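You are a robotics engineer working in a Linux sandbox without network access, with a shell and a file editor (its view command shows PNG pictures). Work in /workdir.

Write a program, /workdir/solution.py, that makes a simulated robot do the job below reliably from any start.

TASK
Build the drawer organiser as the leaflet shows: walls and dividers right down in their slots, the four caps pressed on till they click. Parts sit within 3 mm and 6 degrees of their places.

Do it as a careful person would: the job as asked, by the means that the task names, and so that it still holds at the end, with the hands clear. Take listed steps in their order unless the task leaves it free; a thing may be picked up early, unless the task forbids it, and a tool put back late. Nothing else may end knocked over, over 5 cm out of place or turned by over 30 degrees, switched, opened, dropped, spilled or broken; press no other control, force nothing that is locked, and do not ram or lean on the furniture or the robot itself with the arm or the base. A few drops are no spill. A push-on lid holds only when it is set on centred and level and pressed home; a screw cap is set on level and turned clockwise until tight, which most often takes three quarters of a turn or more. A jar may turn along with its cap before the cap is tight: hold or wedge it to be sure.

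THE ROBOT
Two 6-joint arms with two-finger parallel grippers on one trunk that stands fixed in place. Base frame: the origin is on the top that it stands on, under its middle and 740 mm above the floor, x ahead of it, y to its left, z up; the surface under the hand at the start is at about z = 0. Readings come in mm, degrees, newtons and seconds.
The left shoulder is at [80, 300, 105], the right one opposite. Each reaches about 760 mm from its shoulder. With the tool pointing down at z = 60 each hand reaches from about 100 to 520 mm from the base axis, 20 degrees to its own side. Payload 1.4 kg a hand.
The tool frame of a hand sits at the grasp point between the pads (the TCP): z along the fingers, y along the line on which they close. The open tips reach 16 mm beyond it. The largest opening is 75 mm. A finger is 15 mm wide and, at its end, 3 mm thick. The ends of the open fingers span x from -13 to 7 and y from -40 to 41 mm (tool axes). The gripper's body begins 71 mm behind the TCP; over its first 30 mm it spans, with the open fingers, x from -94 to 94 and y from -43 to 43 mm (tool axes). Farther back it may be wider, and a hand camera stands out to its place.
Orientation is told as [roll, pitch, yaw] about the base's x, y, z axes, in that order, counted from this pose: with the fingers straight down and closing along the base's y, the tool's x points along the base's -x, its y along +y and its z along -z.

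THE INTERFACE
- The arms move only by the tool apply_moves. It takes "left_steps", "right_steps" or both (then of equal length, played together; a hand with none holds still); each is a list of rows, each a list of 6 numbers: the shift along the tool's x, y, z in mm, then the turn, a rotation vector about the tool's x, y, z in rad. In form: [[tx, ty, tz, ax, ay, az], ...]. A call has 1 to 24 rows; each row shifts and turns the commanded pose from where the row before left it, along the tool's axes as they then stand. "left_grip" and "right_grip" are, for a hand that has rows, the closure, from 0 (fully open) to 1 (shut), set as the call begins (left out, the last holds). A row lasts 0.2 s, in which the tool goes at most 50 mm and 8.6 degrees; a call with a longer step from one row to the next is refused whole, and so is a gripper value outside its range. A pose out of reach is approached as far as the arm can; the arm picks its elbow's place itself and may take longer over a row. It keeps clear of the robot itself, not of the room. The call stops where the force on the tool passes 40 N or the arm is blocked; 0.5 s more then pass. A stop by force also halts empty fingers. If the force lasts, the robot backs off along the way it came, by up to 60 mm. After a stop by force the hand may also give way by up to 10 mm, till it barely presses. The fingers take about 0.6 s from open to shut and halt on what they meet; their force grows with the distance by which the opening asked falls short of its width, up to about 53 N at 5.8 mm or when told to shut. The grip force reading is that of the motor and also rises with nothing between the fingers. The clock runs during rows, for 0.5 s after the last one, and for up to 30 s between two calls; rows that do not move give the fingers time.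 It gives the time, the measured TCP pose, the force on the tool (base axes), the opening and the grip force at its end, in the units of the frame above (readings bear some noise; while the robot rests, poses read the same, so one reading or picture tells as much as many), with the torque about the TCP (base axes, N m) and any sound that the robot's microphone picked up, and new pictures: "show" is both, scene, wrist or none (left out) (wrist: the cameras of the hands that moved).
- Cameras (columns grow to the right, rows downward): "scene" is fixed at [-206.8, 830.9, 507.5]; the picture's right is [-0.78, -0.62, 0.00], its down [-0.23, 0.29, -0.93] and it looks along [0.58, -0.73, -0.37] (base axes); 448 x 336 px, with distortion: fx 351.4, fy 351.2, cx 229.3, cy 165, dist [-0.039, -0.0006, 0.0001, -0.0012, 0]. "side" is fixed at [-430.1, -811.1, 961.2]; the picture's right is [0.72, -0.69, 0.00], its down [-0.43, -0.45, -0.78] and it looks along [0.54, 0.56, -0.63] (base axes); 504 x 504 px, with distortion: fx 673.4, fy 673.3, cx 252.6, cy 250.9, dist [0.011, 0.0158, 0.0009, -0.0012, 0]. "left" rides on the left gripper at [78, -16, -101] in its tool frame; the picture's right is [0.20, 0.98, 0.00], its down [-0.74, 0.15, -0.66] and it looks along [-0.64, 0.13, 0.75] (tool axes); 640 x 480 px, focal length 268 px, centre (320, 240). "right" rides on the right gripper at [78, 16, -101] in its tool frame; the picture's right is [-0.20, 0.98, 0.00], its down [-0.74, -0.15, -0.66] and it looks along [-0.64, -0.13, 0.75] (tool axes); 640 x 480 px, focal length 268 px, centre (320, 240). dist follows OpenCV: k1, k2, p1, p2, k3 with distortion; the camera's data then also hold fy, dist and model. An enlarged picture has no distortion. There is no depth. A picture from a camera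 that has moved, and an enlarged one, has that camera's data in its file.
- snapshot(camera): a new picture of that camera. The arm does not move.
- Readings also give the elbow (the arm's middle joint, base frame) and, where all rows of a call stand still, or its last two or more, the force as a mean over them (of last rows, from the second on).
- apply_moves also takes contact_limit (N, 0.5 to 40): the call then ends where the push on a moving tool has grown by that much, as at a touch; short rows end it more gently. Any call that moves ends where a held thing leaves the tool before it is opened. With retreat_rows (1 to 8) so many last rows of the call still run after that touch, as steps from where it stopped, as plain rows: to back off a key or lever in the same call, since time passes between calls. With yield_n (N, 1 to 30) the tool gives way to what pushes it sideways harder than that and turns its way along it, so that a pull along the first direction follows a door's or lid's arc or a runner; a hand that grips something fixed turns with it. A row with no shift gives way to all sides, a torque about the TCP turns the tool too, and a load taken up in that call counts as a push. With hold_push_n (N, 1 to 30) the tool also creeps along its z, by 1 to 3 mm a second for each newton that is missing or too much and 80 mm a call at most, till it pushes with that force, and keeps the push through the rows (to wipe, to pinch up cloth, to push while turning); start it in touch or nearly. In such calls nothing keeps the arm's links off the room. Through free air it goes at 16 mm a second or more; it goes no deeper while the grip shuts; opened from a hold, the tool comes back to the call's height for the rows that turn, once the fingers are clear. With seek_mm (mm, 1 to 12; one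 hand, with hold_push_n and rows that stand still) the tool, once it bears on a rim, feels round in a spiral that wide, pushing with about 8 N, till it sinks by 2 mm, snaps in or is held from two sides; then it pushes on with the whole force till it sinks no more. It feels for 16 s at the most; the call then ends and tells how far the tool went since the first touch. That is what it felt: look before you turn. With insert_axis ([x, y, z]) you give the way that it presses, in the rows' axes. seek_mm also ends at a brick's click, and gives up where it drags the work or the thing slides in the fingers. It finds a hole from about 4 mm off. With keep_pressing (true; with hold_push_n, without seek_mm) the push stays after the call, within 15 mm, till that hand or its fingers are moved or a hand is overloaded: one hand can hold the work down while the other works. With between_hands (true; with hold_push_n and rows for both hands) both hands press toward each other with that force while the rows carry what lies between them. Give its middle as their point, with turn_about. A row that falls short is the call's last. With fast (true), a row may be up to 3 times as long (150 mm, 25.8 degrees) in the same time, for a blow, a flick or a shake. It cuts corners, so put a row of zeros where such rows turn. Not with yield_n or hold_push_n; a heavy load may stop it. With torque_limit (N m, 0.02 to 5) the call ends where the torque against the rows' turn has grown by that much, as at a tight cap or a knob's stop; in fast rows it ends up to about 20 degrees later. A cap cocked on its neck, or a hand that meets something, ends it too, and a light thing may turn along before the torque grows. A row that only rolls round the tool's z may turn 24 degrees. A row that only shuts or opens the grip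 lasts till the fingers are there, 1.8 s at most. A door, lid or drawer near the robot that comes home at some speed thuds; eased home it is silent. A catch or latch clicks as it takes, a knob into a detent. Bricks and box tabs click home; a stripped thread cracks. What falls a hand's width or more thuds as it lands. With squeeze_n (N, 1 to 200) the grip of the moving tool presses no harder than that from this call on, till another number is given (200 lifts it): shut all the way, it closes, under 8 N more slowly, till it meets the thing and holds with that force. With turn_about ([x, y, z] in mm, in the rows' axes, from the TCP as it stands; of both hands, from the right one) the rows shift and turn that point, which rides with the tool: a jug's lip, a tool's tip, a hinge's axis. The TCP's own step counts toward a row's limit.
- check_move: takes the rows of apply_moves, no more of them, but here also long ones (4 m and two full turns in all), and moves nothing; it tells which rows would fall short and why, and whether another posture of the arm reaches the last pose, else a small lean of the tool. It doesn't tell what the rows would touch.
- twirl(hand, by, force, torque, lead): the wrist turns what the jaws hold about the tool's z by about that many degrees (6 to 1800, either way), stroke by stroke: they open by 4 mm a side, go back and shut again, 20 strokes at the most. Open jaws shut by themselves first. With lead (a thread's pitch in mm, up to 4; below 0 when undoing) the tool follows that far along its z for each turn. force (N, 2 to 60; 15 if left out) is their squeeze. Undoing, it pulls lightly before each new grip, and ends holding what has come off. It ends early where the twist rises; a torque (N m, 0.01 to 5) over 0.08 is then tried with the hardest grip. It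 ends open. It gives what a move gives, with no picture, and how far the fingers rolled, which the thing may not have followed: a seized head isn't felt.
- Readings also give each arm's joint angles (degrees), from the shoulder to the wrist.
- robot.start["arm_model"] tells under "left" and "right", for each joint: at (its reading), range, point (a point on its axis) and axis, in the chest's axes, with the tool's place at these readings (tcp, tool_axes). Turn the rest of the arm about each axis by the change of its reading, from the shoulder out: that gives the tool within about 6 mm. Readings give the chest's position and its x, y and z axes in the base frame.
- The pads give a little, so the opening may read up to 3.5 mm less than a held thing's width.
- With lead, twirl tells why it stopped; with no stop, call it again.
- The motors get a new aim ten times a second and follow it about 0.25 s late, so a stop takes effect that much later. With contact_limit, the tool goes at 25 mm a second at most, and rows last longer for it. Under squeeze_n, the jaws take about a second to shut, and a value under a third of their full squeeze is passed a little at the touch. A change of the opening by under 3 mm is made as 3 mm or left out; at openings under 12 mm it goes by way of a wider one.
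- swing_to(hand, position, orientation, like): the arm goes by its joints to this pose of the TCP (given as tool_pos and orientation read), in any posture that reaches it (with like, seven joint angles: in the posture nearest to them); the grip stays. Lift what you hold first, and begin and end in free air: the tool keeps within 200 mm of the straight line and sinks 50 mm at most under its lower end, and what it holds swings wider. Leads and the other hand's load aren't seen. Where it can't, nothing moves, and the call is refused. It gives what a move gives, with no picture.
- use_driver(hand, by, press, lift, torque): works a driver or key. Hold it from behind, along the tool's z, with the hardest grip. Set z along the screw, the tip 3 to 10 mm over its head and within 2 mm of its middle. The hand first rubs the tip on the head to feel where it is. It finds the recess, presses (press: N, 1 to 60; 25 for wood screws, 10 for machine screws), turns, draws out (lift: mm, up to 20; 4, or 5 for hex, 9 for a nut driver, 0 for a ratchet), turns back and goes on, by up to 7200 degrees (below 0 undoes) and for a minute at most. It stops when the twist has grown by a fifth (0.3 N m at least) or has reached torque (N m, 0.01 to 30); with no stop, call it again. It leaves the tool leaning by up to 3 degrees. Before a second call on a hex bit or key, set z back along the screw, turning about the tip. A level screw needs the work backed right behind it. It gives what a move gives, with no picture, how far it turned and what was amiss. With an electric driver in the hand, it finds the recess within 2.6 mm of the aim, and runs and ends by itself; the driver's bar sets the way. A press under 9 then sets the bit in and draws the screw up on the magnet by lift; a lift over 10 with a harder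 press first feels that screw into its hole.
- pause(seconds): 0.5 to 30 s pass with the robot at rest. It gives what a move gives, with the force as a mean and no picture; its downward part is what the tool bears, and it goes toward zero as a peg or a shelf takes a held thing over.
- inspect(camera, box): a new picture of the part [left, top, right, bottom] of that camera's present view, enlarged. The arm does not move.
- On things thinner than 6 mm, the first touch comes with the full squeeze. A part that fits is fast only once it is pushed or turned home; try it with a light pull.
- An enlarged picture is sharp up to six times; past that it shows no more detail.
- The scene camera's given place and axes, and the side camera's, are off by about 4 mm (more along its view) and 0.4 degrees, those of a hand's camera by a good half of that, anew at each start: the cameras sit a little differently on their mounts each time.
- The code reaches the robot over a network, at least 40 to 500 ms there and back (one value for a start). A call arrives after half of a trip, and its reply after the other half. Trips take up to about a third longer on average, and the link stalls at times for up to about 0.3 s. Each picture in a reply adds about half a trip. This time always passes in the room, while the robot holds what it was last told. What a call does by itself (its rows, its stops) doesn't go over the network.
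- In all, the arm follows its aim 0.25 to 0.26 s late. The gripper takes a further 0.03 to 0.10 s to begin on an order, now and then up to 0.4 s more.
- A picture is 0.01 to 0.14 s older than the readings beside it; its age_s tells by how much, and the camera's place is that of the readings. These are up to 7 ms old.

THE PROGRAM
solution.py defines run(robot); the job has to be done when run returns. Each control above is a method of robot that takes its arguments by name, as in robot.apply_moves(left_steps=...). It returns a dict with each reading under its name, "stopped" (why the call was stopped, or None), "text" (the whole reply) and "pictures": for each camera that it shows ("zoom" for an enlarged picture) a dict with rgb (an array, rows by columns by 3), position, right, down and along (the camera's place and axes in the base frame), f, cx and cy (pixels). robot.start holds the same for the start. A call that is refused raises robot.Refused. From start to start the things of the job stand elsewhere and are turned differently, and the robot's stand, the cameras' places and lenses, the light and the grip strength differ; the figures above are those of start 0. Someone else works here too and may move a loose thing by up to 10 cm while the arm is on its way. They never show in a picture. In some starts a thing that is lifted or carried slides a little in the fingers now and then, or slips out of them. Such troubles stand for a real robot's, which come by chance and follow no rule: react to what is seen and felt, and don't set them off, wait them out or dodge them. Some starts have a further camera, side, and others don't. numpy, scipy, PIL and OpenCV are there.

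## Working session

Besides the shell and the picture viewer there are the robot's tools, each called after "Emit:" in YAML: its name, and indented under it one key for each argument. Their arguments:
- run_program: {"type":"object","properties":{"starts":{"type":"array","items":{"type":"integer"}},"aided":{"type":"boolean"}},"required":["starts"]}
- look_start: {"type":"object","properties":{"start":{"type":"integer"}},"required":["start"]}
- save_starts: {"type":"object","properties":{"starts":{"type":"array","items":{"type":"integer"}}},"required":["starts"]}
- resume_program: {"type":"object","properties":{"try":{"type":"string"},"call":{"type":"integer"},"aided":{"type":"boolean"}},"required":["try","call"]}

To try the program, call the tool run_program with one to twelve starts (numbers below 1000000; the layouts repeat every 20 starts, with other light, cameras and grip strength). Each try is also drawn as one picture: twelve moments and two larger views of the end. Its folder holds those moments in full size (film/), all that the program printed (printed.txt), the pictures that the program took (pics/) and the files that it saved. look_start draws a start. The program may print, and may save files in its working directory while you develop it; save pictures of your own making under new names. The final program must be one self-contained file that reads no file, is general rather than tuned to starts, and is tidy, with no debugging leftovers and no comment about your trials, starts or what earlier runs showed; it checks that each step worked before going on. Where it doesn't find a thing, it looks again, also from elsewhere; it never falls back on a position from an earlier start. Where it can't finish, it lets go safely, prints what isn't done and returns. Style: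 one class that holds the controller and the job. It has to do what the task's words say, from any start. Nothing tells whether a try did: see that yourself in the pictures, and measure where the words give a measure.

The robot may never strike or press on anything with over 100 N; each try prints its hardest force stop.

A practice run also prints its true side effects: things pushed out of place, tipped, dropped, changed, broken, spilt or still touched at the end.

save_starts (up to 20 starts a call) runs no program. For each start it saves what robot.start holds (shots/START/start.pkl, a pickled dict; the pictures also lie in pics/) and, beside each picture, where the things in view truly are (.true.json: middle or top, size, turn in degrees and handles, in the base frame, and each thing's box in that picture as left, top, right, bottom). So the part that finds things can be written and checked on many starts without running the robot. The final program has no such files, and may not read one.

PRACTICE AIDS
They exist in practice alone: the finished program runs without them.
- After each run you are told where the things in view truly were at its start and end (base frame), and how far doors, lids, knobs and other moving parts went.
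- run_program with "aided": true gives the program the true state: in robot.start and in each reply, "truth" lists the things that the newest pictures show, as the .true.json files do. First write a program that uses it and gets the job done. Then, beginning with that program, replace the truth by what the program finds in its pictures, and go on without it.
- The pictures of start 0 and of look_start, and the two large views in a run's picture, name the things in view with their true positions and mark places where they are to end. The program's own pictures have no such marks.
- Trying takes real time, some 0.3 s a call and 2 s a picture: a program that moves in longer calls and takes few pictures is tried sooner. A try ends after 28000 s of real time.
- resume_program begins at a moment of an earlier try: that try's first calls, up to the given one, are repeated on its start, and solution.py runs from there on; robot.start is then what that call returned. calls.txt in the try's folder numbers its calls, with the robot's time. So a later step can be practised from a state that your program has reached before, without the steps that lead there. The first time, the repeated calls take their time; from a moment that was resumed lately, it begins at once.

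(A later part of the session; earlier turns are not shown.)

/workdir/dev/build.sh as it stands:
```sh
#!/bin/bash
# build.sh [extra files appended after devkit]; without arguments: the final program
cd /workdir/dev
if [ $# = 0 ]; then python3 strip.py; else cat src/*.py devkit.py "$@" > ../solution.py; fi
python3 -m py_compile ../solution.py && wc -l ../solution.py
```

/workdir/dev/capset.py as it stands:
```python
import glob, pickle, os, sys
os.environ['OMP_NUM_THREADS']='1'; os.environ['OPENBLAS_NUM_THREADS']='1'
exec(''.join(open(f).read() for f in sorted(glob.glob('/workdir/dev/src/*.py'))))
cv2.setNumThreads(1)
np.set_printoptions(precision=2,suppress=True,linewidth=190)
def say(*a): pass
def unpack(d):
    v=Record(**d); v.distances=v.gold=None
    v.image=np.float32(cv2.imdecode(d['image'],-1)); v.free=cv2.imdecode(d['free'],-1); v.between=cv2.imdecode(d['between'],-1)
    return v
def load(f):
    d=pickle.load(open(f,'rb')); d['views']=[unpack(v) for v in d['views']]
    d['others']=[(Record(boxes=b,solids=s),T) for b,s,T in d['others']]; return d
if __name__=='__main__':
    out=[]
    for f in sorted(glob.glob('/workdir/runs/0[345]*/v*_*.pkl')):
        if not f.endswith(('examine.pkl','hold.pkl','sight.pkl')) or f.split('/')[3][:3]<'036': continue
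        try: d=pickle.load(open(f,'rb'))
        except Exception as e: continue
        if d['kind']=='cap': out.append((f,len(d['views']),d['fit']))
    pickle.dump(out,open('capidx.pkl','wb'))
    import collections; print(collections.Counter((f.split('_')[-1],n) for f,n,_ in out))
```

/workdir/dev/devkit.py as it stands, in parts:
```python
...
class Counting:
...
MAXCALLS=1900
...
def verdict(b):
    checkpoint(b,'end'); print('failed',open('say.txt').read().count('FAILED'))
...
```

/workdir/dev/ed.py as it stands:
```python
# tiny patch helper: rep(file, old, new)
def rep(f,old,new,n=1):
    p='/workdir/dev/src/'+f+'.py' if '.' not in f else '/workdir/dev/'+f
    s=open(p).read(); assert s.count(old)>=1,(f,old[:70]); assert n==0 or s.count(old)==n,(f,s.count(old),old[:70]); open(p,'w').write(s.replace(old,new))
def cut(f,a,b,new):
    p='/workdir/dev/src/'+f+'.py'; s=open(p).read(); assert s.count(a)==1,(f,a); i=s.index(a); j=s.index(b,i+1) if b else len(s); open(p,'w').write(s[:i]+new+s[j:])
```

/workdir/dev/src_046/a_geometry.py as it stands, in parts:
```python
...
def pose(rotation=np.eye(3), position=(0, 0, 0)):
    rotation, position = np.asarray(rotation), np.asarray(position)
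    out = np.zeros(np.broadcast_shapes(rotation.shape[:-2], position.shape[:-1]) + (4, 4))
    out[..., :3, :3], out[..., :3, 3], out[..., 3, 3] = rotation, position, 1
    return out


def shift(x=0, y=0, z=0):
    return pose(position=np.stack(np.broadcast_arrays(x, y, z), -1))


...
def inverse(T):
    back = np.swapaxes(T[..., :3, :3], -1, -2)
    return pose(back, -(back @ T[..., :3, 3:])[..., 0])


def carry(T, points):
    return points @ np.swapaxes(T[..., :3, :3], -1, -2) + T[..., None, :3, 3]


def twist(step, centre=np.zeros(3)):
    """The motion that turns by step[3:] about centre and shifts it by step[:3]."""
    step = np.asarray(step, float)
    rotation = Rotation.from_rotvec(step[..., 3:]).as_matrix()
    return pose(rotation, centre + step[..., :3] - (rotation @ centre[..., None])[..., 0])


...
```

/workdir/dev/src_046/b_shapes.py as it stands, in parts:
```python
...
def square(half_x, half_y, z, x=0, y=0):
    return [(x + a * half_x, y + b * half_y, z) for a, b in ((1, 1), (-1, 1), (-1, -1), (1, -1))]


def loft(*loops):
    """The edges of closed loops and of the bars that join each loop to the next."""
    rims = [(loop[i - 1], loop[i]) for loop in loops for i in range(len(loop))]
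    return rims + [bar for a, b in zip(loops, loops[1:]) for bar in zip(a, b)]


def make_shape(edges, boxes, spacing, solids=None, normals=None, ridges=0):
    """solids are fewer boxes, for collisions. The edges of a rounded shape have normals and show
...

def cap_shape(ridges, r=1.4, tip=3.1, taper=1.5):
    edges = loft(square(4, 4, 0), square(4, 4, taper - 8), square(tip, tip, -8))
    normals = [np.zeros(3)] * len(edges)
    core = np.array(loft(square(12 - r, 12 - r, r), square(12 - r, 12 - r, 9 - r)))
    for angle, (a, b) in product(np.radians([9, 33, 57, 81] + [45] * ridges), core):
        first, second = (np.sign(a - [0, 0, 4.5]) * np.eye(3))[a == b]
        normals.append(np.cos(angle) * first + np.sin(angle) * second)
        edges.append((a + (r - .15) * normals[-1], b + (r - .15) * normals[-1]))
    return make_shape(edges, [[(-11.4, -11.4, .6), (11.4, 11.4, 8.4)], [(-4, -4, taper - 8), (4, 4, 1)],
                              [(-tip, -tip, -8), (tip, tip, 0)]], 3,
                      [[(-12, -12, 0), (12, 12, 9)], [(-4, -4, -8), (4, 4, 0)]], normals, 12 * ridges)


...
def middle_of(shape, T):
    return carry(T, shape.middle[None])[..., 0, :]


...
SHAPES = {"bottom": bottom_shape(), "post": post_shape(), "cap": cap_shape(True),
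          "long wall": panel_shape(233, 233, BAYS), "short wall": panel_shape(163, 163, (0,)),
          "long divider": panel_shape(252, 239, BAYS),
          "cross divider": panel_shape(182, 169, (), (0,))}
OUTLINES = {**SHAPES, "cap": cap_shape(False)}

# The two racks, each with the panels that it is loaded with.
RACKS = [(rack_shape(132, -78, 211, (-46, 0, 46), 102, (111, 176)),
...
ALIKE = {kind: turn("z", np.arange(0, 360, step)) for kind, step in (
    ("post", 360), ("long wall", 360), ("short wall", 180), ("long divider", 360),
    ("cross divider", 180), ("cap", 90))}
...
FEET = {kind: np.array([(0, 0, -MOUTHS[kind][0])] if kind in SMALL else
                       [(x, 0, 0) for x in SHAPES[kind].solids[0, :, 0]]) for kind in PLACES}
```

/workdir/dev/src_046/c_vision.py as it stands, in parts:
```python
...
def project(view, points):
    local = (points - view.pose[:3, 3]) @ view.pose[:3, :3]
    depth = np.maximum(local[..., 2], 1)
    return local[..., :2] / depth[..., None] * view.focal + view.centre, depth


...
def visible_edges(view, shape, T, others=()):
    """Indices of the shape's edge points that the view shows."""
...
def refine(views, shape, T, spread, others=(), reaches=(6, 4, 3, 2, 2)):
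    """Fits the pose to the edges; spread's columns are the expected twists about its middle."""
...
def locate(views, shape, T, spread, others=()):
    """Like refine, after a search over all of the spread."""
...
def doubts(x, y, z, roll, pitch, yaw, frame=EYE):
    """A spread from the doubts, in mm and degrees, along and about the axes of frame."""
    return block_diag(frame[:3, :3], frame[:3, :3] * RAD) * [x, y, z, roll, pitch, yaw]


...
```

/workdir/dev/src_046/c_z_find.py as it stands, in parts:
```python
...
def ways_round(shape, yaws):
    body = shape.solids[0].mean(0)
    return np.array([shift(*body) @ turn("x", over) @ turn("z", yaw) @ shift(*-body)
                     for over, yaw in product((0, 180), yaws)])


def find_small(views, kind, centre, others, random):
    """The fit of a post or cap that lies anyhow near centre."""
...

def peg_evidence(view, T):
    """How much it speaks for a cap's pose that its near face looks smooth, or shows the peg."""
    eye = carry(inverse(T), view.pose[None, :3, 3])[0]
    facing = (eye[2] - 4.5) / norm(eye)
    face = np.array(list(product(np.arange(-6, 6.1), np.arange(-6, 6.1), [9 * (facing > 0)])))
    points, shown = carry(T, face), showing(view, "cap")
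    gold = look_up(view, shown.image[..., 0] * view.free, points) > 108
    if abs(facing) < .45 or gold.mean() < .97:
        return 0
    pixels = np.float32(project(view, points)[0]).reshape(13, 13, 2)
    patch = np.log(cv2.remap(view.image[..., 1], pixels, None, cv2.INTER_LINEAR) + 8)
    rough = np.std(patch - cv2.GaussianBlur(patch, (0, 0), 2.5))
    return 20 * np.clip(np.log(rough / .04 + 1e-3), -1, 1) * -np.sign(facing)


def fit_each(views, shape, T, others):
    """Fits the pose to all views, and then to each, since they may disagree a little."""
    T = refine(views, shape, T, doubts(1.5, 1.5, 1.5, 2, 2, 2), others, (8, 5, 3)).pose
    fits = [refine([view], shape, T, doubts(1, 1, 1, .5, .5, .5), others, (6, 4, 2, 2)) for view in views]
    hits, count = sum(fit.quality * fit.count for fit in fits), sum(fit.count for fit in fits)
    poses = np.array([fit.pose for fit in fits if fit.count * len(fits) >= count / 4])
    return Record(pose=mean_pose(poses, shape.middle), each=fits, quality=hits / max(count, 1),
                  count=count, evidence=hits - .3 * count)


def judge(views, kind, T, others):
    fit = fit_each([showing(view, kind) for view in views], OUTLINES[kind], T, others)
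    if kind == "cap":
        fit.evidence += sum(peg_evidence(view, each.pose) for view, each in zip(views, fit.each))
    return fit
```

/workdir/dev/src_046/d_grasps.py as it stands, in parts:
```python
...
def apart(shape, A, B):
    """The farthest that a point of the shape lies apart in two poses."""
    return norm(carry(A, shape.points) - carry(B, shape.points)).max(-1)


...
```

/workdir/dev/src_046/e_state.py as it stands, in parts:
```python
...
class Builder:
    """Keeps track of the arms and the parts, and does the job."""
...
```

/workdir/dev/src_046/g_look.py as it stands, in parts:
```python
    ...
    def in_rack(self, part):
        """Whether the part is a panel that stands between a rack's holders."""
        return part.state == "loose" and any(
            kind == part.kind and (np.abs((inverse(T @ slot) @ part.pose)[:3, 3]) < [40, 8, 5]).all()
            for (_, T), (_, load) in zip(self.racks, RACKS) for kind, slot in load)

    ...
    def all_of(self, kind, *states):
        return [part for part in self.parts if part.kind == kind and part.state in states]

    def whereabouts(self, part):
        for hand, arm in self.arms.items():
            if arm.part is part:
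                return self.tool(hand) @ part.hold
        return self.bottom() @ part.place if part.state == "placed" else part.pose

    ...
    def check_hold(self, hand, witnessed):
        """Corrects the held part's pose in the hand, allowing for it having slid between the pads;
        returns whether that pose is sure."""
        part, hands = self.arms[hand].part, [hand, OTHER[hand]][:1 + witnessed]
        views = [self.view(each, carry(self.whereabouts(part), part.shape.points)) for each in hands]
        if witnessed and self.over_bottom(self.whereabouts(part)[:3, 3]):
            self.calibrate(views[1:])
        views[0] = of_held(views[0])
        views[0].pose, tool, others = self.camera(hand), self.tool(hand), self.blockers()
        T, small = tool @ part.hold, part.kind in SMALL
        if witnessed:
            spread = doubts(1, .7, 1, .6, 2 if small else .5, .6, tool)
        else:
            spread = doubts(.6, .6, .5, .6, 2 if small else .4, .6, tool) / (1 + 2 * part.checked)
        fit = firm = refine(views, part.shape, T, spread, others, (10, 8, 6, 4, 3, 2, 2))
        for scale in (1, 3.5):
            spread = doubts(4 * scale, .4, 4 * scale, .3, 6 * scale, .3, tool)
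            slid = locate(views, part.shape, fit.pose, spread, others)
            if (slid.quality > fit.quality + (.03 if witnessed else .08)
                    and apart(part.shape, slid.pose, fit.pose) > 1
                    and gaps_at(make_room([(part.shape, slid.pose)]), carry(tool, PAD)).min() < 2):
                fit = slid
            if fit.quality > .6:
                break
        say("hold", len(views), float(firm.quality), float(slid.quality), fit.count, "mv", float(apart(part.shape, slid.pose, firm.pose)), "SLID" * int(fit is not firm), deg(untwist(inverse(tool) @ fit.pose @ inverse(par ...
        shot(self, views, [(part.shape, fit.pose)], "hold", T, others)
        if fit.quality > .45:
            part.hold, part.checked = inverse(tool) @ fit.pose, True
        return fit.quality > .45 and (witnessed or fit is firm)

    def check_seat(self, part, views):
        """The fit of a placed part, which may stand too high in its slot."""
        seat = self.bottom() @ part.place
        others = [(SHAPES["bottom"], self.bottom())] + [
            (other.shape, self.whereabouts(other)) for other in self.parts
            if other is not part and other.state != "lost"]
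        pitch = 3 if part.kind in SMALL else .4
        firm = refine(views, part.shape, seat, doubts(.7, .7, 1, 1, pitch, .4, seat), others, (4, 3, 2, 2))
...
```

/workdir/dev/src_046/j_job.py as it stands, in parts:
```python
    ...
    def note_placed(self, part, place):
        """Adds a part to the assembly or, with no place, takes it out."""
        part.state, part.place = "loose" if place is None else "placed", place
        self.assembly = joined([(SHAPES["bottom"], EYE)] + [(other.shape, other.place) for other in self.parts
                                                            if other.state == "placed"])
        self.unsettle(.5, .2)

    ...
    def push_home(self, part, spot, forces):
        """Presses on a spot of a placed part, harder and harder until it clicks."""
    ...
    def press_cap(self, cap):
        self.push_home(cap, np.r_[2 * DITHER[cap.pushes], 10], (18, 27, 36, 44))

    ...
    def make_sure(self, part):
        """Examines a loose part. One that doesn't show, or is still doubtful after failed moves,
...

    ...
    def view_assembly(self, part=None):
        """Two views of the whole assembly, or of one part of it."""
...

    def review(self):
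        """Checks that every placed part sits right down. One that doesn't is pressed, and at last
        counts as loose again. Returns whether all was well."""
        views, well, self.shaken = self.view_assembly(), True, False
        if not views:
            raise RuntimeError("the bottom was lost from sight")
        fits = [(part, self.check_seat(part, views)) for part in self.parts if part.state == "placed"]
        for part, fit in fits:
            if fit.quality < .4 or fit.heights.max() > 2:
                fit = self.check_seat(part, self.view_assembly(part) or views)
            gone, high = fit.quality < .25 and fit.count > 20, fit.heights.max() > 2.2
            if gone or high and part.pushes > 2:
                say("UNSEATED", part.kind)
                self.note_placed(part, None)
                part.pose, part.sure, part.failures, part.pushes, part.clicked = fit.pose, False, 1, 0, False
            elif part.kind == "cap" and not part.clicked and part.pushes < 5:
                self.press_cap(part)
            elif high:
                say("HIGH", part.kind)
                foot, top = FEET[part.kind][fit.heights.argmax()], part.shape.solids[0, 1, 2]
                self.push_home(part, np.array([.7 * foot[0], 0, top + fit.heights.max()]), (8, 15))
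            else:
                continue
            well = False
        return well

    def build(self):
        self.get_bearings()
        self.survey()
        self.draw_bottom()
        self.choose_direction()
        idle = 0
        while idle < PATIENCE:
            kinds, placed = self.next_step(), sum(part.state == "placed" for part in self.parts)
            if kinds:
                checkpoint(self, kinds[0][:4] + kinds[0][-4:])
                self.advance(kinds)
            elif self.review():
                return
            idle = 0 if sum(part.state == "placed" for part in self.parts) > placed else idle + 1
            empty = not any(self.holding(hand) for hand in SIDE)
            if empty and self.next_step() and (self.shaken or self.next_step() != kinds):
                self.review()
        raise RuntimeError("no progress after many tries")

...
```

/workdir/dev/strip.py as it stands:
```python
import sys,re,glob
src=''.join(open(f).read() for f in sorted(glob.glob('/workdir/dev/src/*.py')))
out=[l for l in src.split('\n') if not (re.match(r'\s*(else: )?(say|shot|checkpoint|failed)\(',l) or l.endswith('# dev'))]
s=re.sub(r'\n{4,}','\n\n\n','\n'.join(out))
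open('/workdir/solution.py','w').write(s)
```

```bash
cd /workdir/dev; cp -r src src_048; python3 - <<'EOF'
from ed import *
cut('b_shapes','def cap_shape(','    normals = [np.zeros(3)]','''def peg_edges():
    return loft(square(4, 4, 0), square(4, 4, -6.5), square(3.1, 3.1, -8))


def cap_shape(ridges, r=1.4):
    edges = peg_edges()
''')
rep('b_shapes','''[(-4, -4, taper - 8), (4, 4, 1)],
                              [(-tip, -tip, -8), (tip, tip, 0)]], 3,''','''[(-4, -4, -6.5), (4, 4, 1)],
                              [(-3.1, -3.1, -8), (3.1, 3.1, 0)]], 3,''')
rep('b_shapes','''OUTLINES = {**SHAPES, "cap": cap_shape(False)}
''','''OUTLINES = {**SHAPES, "cap": cap_shape(False)}
PEG = make_shape(peg_edges(), SHAPES["cap"].boxes, 1)
''')
cut('c_z_find','def peg_evidence(','def fit_each(','''def peg_evidence(view, T, others):
    """How much it speaks for a cap's pose that the peg's edges show wherever they should."""
    fit = refine([view], PEG, T, doubts(.4, .4, .4, .5, .5, .5), others, (4, 3, 2))
    return min(fit.count, 80) * (min(fit.quality, .6) - .3)


''')
rep('c_z_find','peg_evidence(view, each.pose) for','peg_evidence(view, each.pose, others) for')
rep('g_look','''        """Corrects the held part's pose in the hand, allowing for it having slid between the pads;
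        returns whether that pose is sure."""''','''        """Corrects the held part's pose in the hand, allowing for it having slid between the pads
        and for a cap being the other way up; returns whether that pose is sure."""''')
rep('g_look','''            part.hold, part.checked = inverse(tool) @ fit.pose, True
''','''            part.hold, part.checked = inverse(tool) @ fit.pose, True
        if part.kind == "cap":
            holds = part.hold @ ways_round(part.shape, (0,))
            as_thought, over = (judge(views, "cap", tool @ hold, others).evidence for hold in holds)
            say("way up", float(as_thought - over))
            if over > as_thought + 12:
                say("FLIPPED")
                part.hold = holds[1]
                return False
''')
cut('j_job','    def review(self):','    def build(self):','''    def mend_seat(self, part, fit, views):
        """Presses down a part that stands too high; one that stays so, or is gone, counts as loose
        again. Returns whether anything had to be done."""
        if fit.quality < .4 or fit.heights.max() > 2:
            fit = self.check_seat(part, self.view_assembly(part) or views)
        gone, high = fit.quality < .25 and fit.count > 20, fit.heights.max() > 2.2
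        if gone or high and part.pushes > 2:
            say("UNSEATED", part.kind)
            self.note_placed(part, None)
            part.pose, part.sure, part.failures, part.pushes, part.clicked = fit.pose, False, 1, 0, False
        elif high:
            say("HIGH", part.kind)
            foot, top = FEET[part.kind][fit.heights.argmax()], part.shape.solids[0, 1, 2]
            self.push_home(part, np.array([.7 * foot[0], 0, top + fit.heights.max()]), (8, 15))
        return gone or high

    def mend_cap(self, cap):
        """Examines a cap that hasn't clicked. If it stands in its hole it is pressed again; if not, it
        counts as loose. Returns whether anything had to be done."""
        place, cap.pose = cap.place, self.whereabouts(cap)
        standing = shift(z=2) @ cap.pose @ ALIKE["cap"]
        self.note_placed(cap, None)
        self.make_sure(cap)
        say("MEND CAP", cap.state, cap.pushes, float(apart(cap.shape, standing, cap.pose).min()))
        if cap.state == "lost" or apart(cap.shape, standing, cap.pose).min() > 5:
            cap.pushes = 0
            return True
        self.note_placed(cap, place)
        if cap.pushes > 4:
            return False
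        self.press_cap(cap)
        return True

    def review(self):
        """Checks that every placed part is home and sees to those that aren't; returns whether all
        was well."""
        views, self.shaken = self.view_assembly(), False
        if not views:
            raise RuntimeError("the bottom was lost from sight")
        fits = [(part, self.check_seat(part, views)) for part in self.parts if part.state == "placed"]
        mended = [self.mend_cap(part) if part.kind == "cap" and not part.clicked
                  else self.mend_seat(part, fit, views) for part, fit in fits]
        return not any(mended)

''')
EOF
sed -n '/    def build/,/raise RuntimeError("no progress/p' src/j_job.py; grep -n "PATIENCE" src/*.py; sed -n 162,194p src/d_grasps.py; grep -n -A42 "PLAN.* cap " /workdir/runs/047_start258/say.txt | grep -v "plate\|witness" | cut -c1-150 | sed -n '/in .* [34]\.[0-9]\]/,+14p' | head -60
```

```text
    def build(self):
        self.get_bearings()
        self.survey()
        self.draw_bottom()
        self.choose_direction()
        idle = 0
        while idle < PATIENCE:
            kinds, placed = self.next_step(), sum(part.state == "placed" for part in self.parts)
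            if kinds:
                checkpoint(self, kinds[0][:4] + kinds[0][-4:])
                self.advance(kinds)
            elif self.review():
                return
            idle = 0 if sum(part.state == "placed" for part in self.parts) > placed else idle + 1
            empty = not any(self.holding(hand) for hand in SIDE)
            if empty and self.next_step() and (self.shaken or self.next_step() != kinds):
                self.review()
        raise RuntimeError("no progress after many tries")
src/d_grasps.py:189:PATIENCE = 24
src/j_job.py:529:        while idle < PATIENCE:

# The robot's own feet and its camera mast.
ROBOT = block_shape(*([(15, y - 40, 0), (105, y + 40, 150)] for y in (-300, 300)),
                    *([(15, y - 105, 0), (105, y + 105, 10)] for y in (-300, 300)),
                    [(-60, -60, 0), (90, 60, 130)], [(-60, -40, 0), (50, 40, 400)])
REST = np.array([55, -25, 105, 70, 0, 0])
MIRROR = {"left": np.ones(6), "right": np.array([-1, 1, 1, 1, -1, -1])}

# Joint angles of the left arm from which it sees the middle of the table, and all of its half.
CALIBRATION_POSES = np.array([(-20, 3, 78, 70, -30, 102), (-42, 10, 76, 78, -20, 105),
                              (-45, -15, 110, 78, 0, 0), (-70, 0, 75, 76, 42, -102),
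                              (-28, -10, 82, 80, 33, -95)])
OVERVIEW_POSES = np.array([(5, -10, 82, 80, 33, -95), (-28, -10, 82, 80, 33, -95),
                           (-20, 3, 78, 70, -30, 102), (10, -8, 85, 75, -28, 105),
                           (35, -8, 85, 75, -28, 105)])

# The tallest that small things stand, the space that the organiser will fill, and the space
# that counts as taken before it has been seen.
CLUTTER = 76
SITE = block_shape([(-135, -100, 0), (135, 100, CLUTTER)])
UNSEEN = block_shape([(120, -700, 0), (800, 700, CLUTTER)], [(480, -700, 0), (800, 700, 290)])

# How far a hand stands off to look at what it will grip, and what a regrip costs in a plan.
STAND_OFF = 38
SET_DOWN, HANDOVER, DETOUR = 4, 7, 25

# How many moves in a row may pass without a part going in.
PATIENCE = 24

LEAN = 10
DITHER = np.array([(0, 0), (1.3, 0), (-1.3, 0), (0, 0), (0, 1.3), (0, -1.3),
                   (0, 0), (-1.6, 1), (1.6, -1), (0, 0), (-1.6, -1), (1.6, 1)])
382-in 883 [0.7 1.4 4.4]
384-calibrate left 0.79 753
386-calibrate right 0.77 351
388-calibrate left 0.77 196
389-hold 2 0.76 0.73 78 mv 0.04  [ 0.2  0.2 -0.4 -0.1 -0.4 -0.1]
390-over [-0.4 -0.4 11.8]
391-in 899 [-1.   1.   4.2]
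392-lower 899 [-1.   1.   4.2] 0
393-lower 900 [-1.   1.   3.8] 0
394-lower 901 [-1.   1.1  3.8] 1
396-calibrate left 0.74 864
398-calibrate right 0.79 338
400-calibrate left 0.65 200
401-hold 2 0.77 0.75 67 mv 0.05  [ 0.1  0.  -0.2  0.   0.   0.1]
402-over [-0.1 -0.1 13.1]
```

```bash
cd /workdir/dev; python3 - <<'EOF'
from ed import *
rep('j_job','''        while idle < PATIENCE:
''','''        for _ in range(MOST_MOVES):
''')
rep('j_job','''> placed else idle + 1
''','''> placed else idle + 1
            if idle == PATIENCE:
                break
''')
rep('d_grasps','''# How many moves in a row may pass without a part going in.
PATIENCE = 24
''','''# How many moves in a row may pass without a part going in, and how many there may be in all.
PATIENCE, MOST_MOVES = 24, 250
''')
EOF
cat > capre.py <<'EOF'
exec(open('capset.py').read().split("if __name__")[0])
from multiprocessing import Pool
idx=pickle.load(open('capidx.pkl','rb')); lab=pickle.load(open('caplab.pkl','rb')); FLIP=ways_round(SHAPES['cap'],(0,))[1]; sh=SHAPES['cap']
def one(a):
    f,n,T=a; d=load(f)
    if f in lab and not lab[f]: T=T@FLIP
    try: fit=find_small(d['views'],'cap',middle_of(sh,d['prior']),d['others'],np.random.default_rng(0))
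    except Exception as e: return f,f in lab,-1,-1,-1,-1,-1
    return f,f in lab,apart(sh,T@ALIKE['cap'],fit.pose).min(),apart(sh,T@FLIP@ALIKE['cap'],fit.pose).min(),fit.quality,fit.margin,fit.colour
if __name__=='__main__':
    with Pool(2) as p: R=p.map(one,[a for a in idx if 'examine' in a[0]],4)
    pickle.dump(R,open('capre.pkl','wb'))
    L=[r for r in R if r[1]]; print(len(L),'labelled; apart',np.percentile([r[2] for r in L],[50,90,99,100]),'sure',np.mean([r[4]>.68 and r[5]>20 for r in L]))
    for r in R:
        if r[2]>3 and r[6]>.5 or r[2]<0: print(r[0][14:],r[1],np.array(r[2:]))
EOF
time python3 capre.py
```

```text
359 labelled; apart [ 0.2   1.06  3.8  26.37] sure 0.7855153203342619
037_start160/v0150_examine.pkl True [ 3.41 25.33  0.42 32.    0.88]
037_start170/v1100_examine.pkl False [25.51  1.12  0.54 48.6   0.83]
037_start172/v0172_examine.pkl False [34.16 23.26  0.22 32.74  0.54]
037_start179/v0231_examine.pkl False [32.58 41.21  0.28  4.5   0.59]
038_start185/v0790_examine.pkl False [19.4  32.42  0.22 38.01  0.67]
038_start187/v0164_examine.pkl False [ 9.27 28.85  0.18  1.92  0.52]
038_start187/v0171_examine.pkl False [31.17 14.69  0.28 11.91  0.61]
038_start197/v0917_examine.pkl False [ 5.97 26.25  0.66 55.79  0.73]
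041_start225/v0791_examine.pkl False [ 3.33 26.85  0.32 25.1   0.67]
041_start225/v0797_examine.pkl True [ 5.14 26.66  0.71 41.99  0.74]
041_start225/v0825_examine.pkl True [ 3.74 27.28  0.53 59.67  0.89]
041_start229/v0173_examine.pkl False [28.35 38.05  0.13 44.11  0.65]
043_start232/v0184_examine.pkl False [29.43 12.79  0.15 59.13  0.52]
043_start232/v0200_examine.pkl True [ 3.94 28.29  0.51 33.26  0.53]
043_start237/v0839_examine.pkl True [ 3.88 27.29  0.61 69.05  0.87]
047_start251/v0273_examine.pkl False [ 3.18 26.3   0.44  8.89  0.64]
047_start254/v0229_examine.pkl True [ 3.49 26.66  0.51 58.45  0.67]
real	3m28.791s
user	6m43.021s
sys	0m9.501s
```

```bash
cd /workdir/dev; cat > capone.py <<'EOF'
exec(open('capset.py').read().split("if __name__")[0])
d=load(sys.argv[1]); sh=SHAPES['cap']
fit=find_small(d['views'],'cap',middle_of(sh,d['prior']),d['others'],np.random.default_rng(0))
rows=[]
for T in (None,d['fit'],fit.pose):
    row=[]
    for v in d['views']:
        img=np.uint8(np.clip(v.image[...,::-1],0,255)).copy()
        if T is not None:
            for u in project(v,carry(T,PEG.points[visible_edges(v,PEG,T)]))[0]: cv2.circle(img,tuple(np.int32(u)),1,(0,255,0),-1)
        c=np.int32(project(v,middle_of(sh,fit.pose)[None])[0][0]); img=cv2.copyMakeBorder(img,200,200,200,200,0)
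        row.append(img[c[1]+90:c[1]+310,c[0]+90:c[0]+310])
    rows.append(np.hstack(row))
cv2.imwrite('m.png',np.vstack(rows))
EOF
python3 capone.py /workdir/runs/037_start170/v1100_examine.pkl
cat > inject.py <<'EOF'
def run(robot):
    global judge
    start=int(os.getcwd().split('start')[-1])
    b=Builder(Counting(robot)); b.random=np.random.default_rng(start)
    mode=INJECT.get(start,''); say('MODE',mode)
    FLIP=ways_round(SHAPES['cap'],(0,))[1]; done=[]
    advance=Builder.advance; check_hold=Builder.check_hold; press_cap=Builder.press_cap
    def adv(s,kinds):
        if kinds==('cap',) or list(kinds)==['cap']:
            if mode in('hand','seat') and not done:
                caps=[c for c in s.all_of('cap','loose') if c.sure and not s.in_rack(c)] or s.all_of('cap','loose')
                tilt=[c for c in s.all_of('cap','loose') if c.sure and .3<c.pose[2,2]<.95] or caps
                c=tilt[0]; c.pose=c.pose@FLIP; c.blind=mode=='seat'; done.append(c); say('INJECTED',c.pose[:3,3],c.pose[:3,2])
        return advance(s,kinds)
    def ch(s,hand,w):
        global judge
        part=s.arms[hand].part; real=judge
        if getattr(part,'blind',False): judge=lambda *a:Record(evidence=0)
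        try: return check_hold(s,hand,w)
        finally: judge=real
    def pc(s,cap):
        cap.blind=False
        if mode=='soft' and cap.pushes==0 and len(done)<2: done.append(cap); cap.pushes+=1; say('SKIPPED PRESS'); return
        return press_cap(s,cap)
    Builder.advance,Builder.check_hold,Builder.press_cap=adv,ch,pc
    try: b.run()
    finally: verdict(b)
INJECT={290:'',310:'seat',330:'hand',300:'seat',301:'seat',302:'hand',303:'soft',306:'seat',308:'soft',316:'seat'}
MAXFAIL=14; MAXCALLS=2300
EOF
./build.sh inject.py
```

```text
2596 ../solution.py
```

View /workdir/dev/m.png

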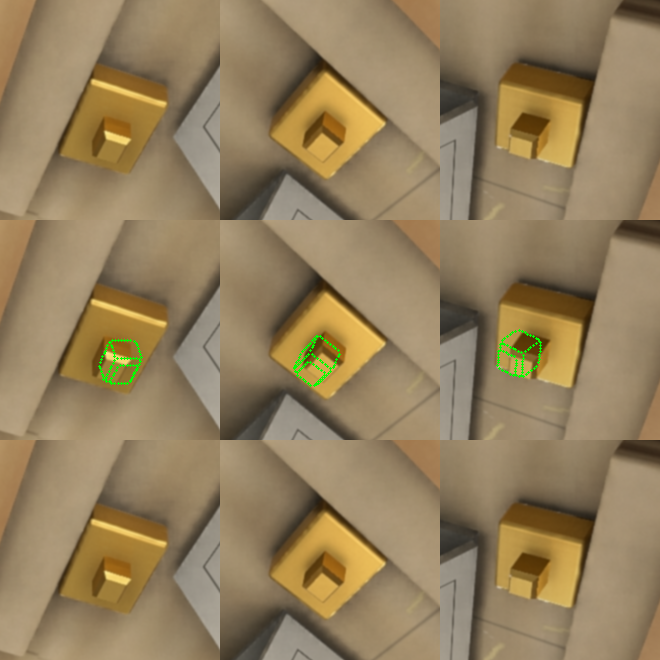

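```bash
cd /workdir/dev; cat > capf3.py <<'EOF'
exec(open('capset.py').read().split("if __name__")[0])
from multiprocessing import Pool
R=pickle.load(open('capfeat.pkl','rb')); lab=pickle.load(open('caplab.pkl','rb')); sh=SHAPES['cap']
def feats(v,T,ot,rng):
    out=[]
    for U in (T,T@twist(rng.normal(size=6)*[1.2,1.2,1.2,.08,.08,.08],np.array([0,0,4.5]))):
        a=refine([v],PEG,U,doubts(.4,.4,.4,.5,.5,.5),ot,(4,3,2))
        b=refine([v],PEG,U,doubts(1.5,1.5,1.5,4,4,4),ot,(8,6,4,3,2))
        c=locate([v],PEG,U,doubts(1.5,1.5,1.5,4,4,4),ot) if a.count>10 else a
        out.append([(x.quality,x.count) for x in (a,b,c)])
    return out
def one(f):
    d=load(f); a,b=R[f]; rng=np.random.default_rng(1)
    return f,np.array([(feats(v,x[0],d['others'],rng),feats(v,y[0],d['others'],rng)) for v,x,y in zip(d['views'],a,b)])
if __name__=='__main__':
    fs=[f for f in R if 'hold' in f or f in lab or '037_start170/v1100' in f]
    with Pool(2) as p: F=dict(p.map(one,fs,8))
    pickle.dump(F,open('capf3.pkl','wb'))
    for pert in (0,1):
      for m in range(3):
        for base in (.3,.35,.4):
          line=''
          for tag,n in (('examine',3),('hold',2),('hold',1)):
            M=[]
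            for f,A in F.items():
                if tag in f and len(A)==n:
                    E=np.minimum(A[:,:,pert,m,1],80)*(np.minimum(A[:,:,pert,m,0],2*base)-base)
                    x=(E[:,0]-E[:,1]).sum()+sum(a[1]-b[1] for a,b in zip(*R[f]))
                    if '037_start170/v1100' in f: odd=x
                    else: M.append(x)
            line+=' %s%d %s'%(tag,n,np.percentile(M,[0,1,5,50]).round())
          print(pert,m,base,line,'odd %.0f'%odd)
EOF
time python3 capf3.py
```

```text
0 0 0.3  examine3 [ 7. 27. 51. 67.] hold2 [ 7. 15. 25. 39.] hold1 [-4. -2.  6. 24.] odd -34
0 0 0.35  examine3 [-4. 15. 60. 78.] hold2 [ 9. 19. 29. 44.] hold1 [-8. -5.  3. 27.] odd -46
0 0 0.4  examine3 [-15.   3.  62.  89.] hold2 [ 8. 22. 32. 48.] hold1 [-12.  -9.  -1.  30.] odd -58
0 1 0.3  examine3 [29. 36. 43. 60.] hold2 [ 5. 12. 20. 36.] hold1 [ 9. 10. 14. 23.] odd -11
0 1 0.35  examine3 [24. 45. 54. 71.] hold2 [ 8. 17. 25. 42.] hold1 [ 5.  6. 10. 27.] odd -23
0 1 0.4  examine3 [13. 53. 63. 82.] hold2 [10. 21. 29. 47.] hold1 [ 1.  2.  7. 30.] odd -35
0 2 0.3  examine3 [-30. -12.  -6.  16.] hold2 [-28.  -4.   5.  21.] hold1 [-1.  0.  3. 21.] odd 68
0 2 0.35  examine3 [-18.  -1.   6.  28.] hold2 [-23.   3.  11.  27.] hold1 [ 2.  4.  7. 25.] odd 80
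0 2 0.4  examine3 [-6. 11. 18. 39.] hold2 [-18.   9.  16.  32.] hold1 [ 5.  7. 10. 25.] odd 92
1 0 0.3  examine3 [-27.  -5.  15.  63.] hold2 [ 9. 10. 18. 34.] hold1 [-1.  0.  4. 20.] odd -30
1 0 0.35  examine3 [-38. -16.   8.  74.] hold2 [11. 12. 18. 37.] hold1 [-5. -3.  1. 19.] odd -42
1 0 0.4  examine3 [-49. -28.   3.  86.] hold2 [10. 12. 19. 39.] hold1 [-9. -7. -3. 17.] odd -53
1 1 0.3  examine3 [13. 19. 32. 57.] hold2 [ 5. 13. 21. 36.] hold1 [ 8. 11. 16. 24.] odd -16
1 1 0.35  examine3 [ 9. 16. 32. 68.] hold2 [ 8. 16. 25. 41.] hold1 [ 4.  7. 12. 27.] odd -28
1 1 0.4  examine3 [-3.  7. 27. 79.] hold2 [10. 18. 28. 45.] hold1 [ 0.  3.  8. 29.] odd -40
1 2 0.3  examine3 [-24. -18. -14.  13.] hold2 [-30.  -7.   4.  20.] hold1 [-2. -1.  3. 20.] odd 68
1 2 0.35  examine3 [-12.  -6.  -2.  25.] hold2 [-22.   0.  10.  27.] hold1 [ 2.  3.  7. 24.] odd 80
1 2 0.4  examine3 [-0.  6. 10. 36.] hold2 [-17.   7.  15.  32.] hold1 [ 6.  7. 11. 25.] odd 90<string>:464: RuntimeWarning: invalid value encountered in divide
<string>:464: RuntimeWarning: invalid value encountered in divide

real	2m14.048s
user	4m18.490s
sys	0m5.720s
```

```bash
cd /workdir/dev; python3 - <<'EOF'
from ed import *
rep('c_z_find','doubts(.4, .4, .4, .5, .5, .5), others, (4, 3, 2))\n    return min(fit.count, 80) * (min(fit.quality, .6) - .3)','doubts(1.5, 1.5, 1.5, 4, 4, 4), others, (8, 6, 4, 3, 2))\n    return min(fit.count, 80) * (min(fit.quality, .7) - .35)')
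rep('g_look','as_thought + 12','as_thought + 10')
EOF
./build.sh && python3 lint.py; ./build.sh inject.py; cat rs.sh
```

```text
2459 ../solution.py
unused globals {'run', 'make_grasps', '_'}
unused attrs {None, '__init__'}
unknown self attrs set()
2596 ../solution.py
#!/bin/bash
# rs.sh RUN : one line per try of a dev run
cd /workdir/runs
for d in $1_start*; do
  s=$d/say.txt
  echo "$d | $(head -c 120 $d/printed.txt | tr '\n' ' ') | calls $(tail -1 $d/log.txt | cut -d' ' -f1) chk $(grep -c '^[0-9]* check' $d/log.txt) ref $(grep -c 'fall short' $d/log.txt) oor $(grep -c 'out of reach' $d/log.txt) | $(grep -o '^NO ROUTE\|^LOST\|^NUDGE\|^ASIDE\|^LAY DOWN\|^CAME ALONG\|^UNSEATED\|^HIGH\|^NO PLATE\|STOP\|^TRACE' $s | sort | uniq -c | tr -s ' ' | tr '\n' ',')"
done
```

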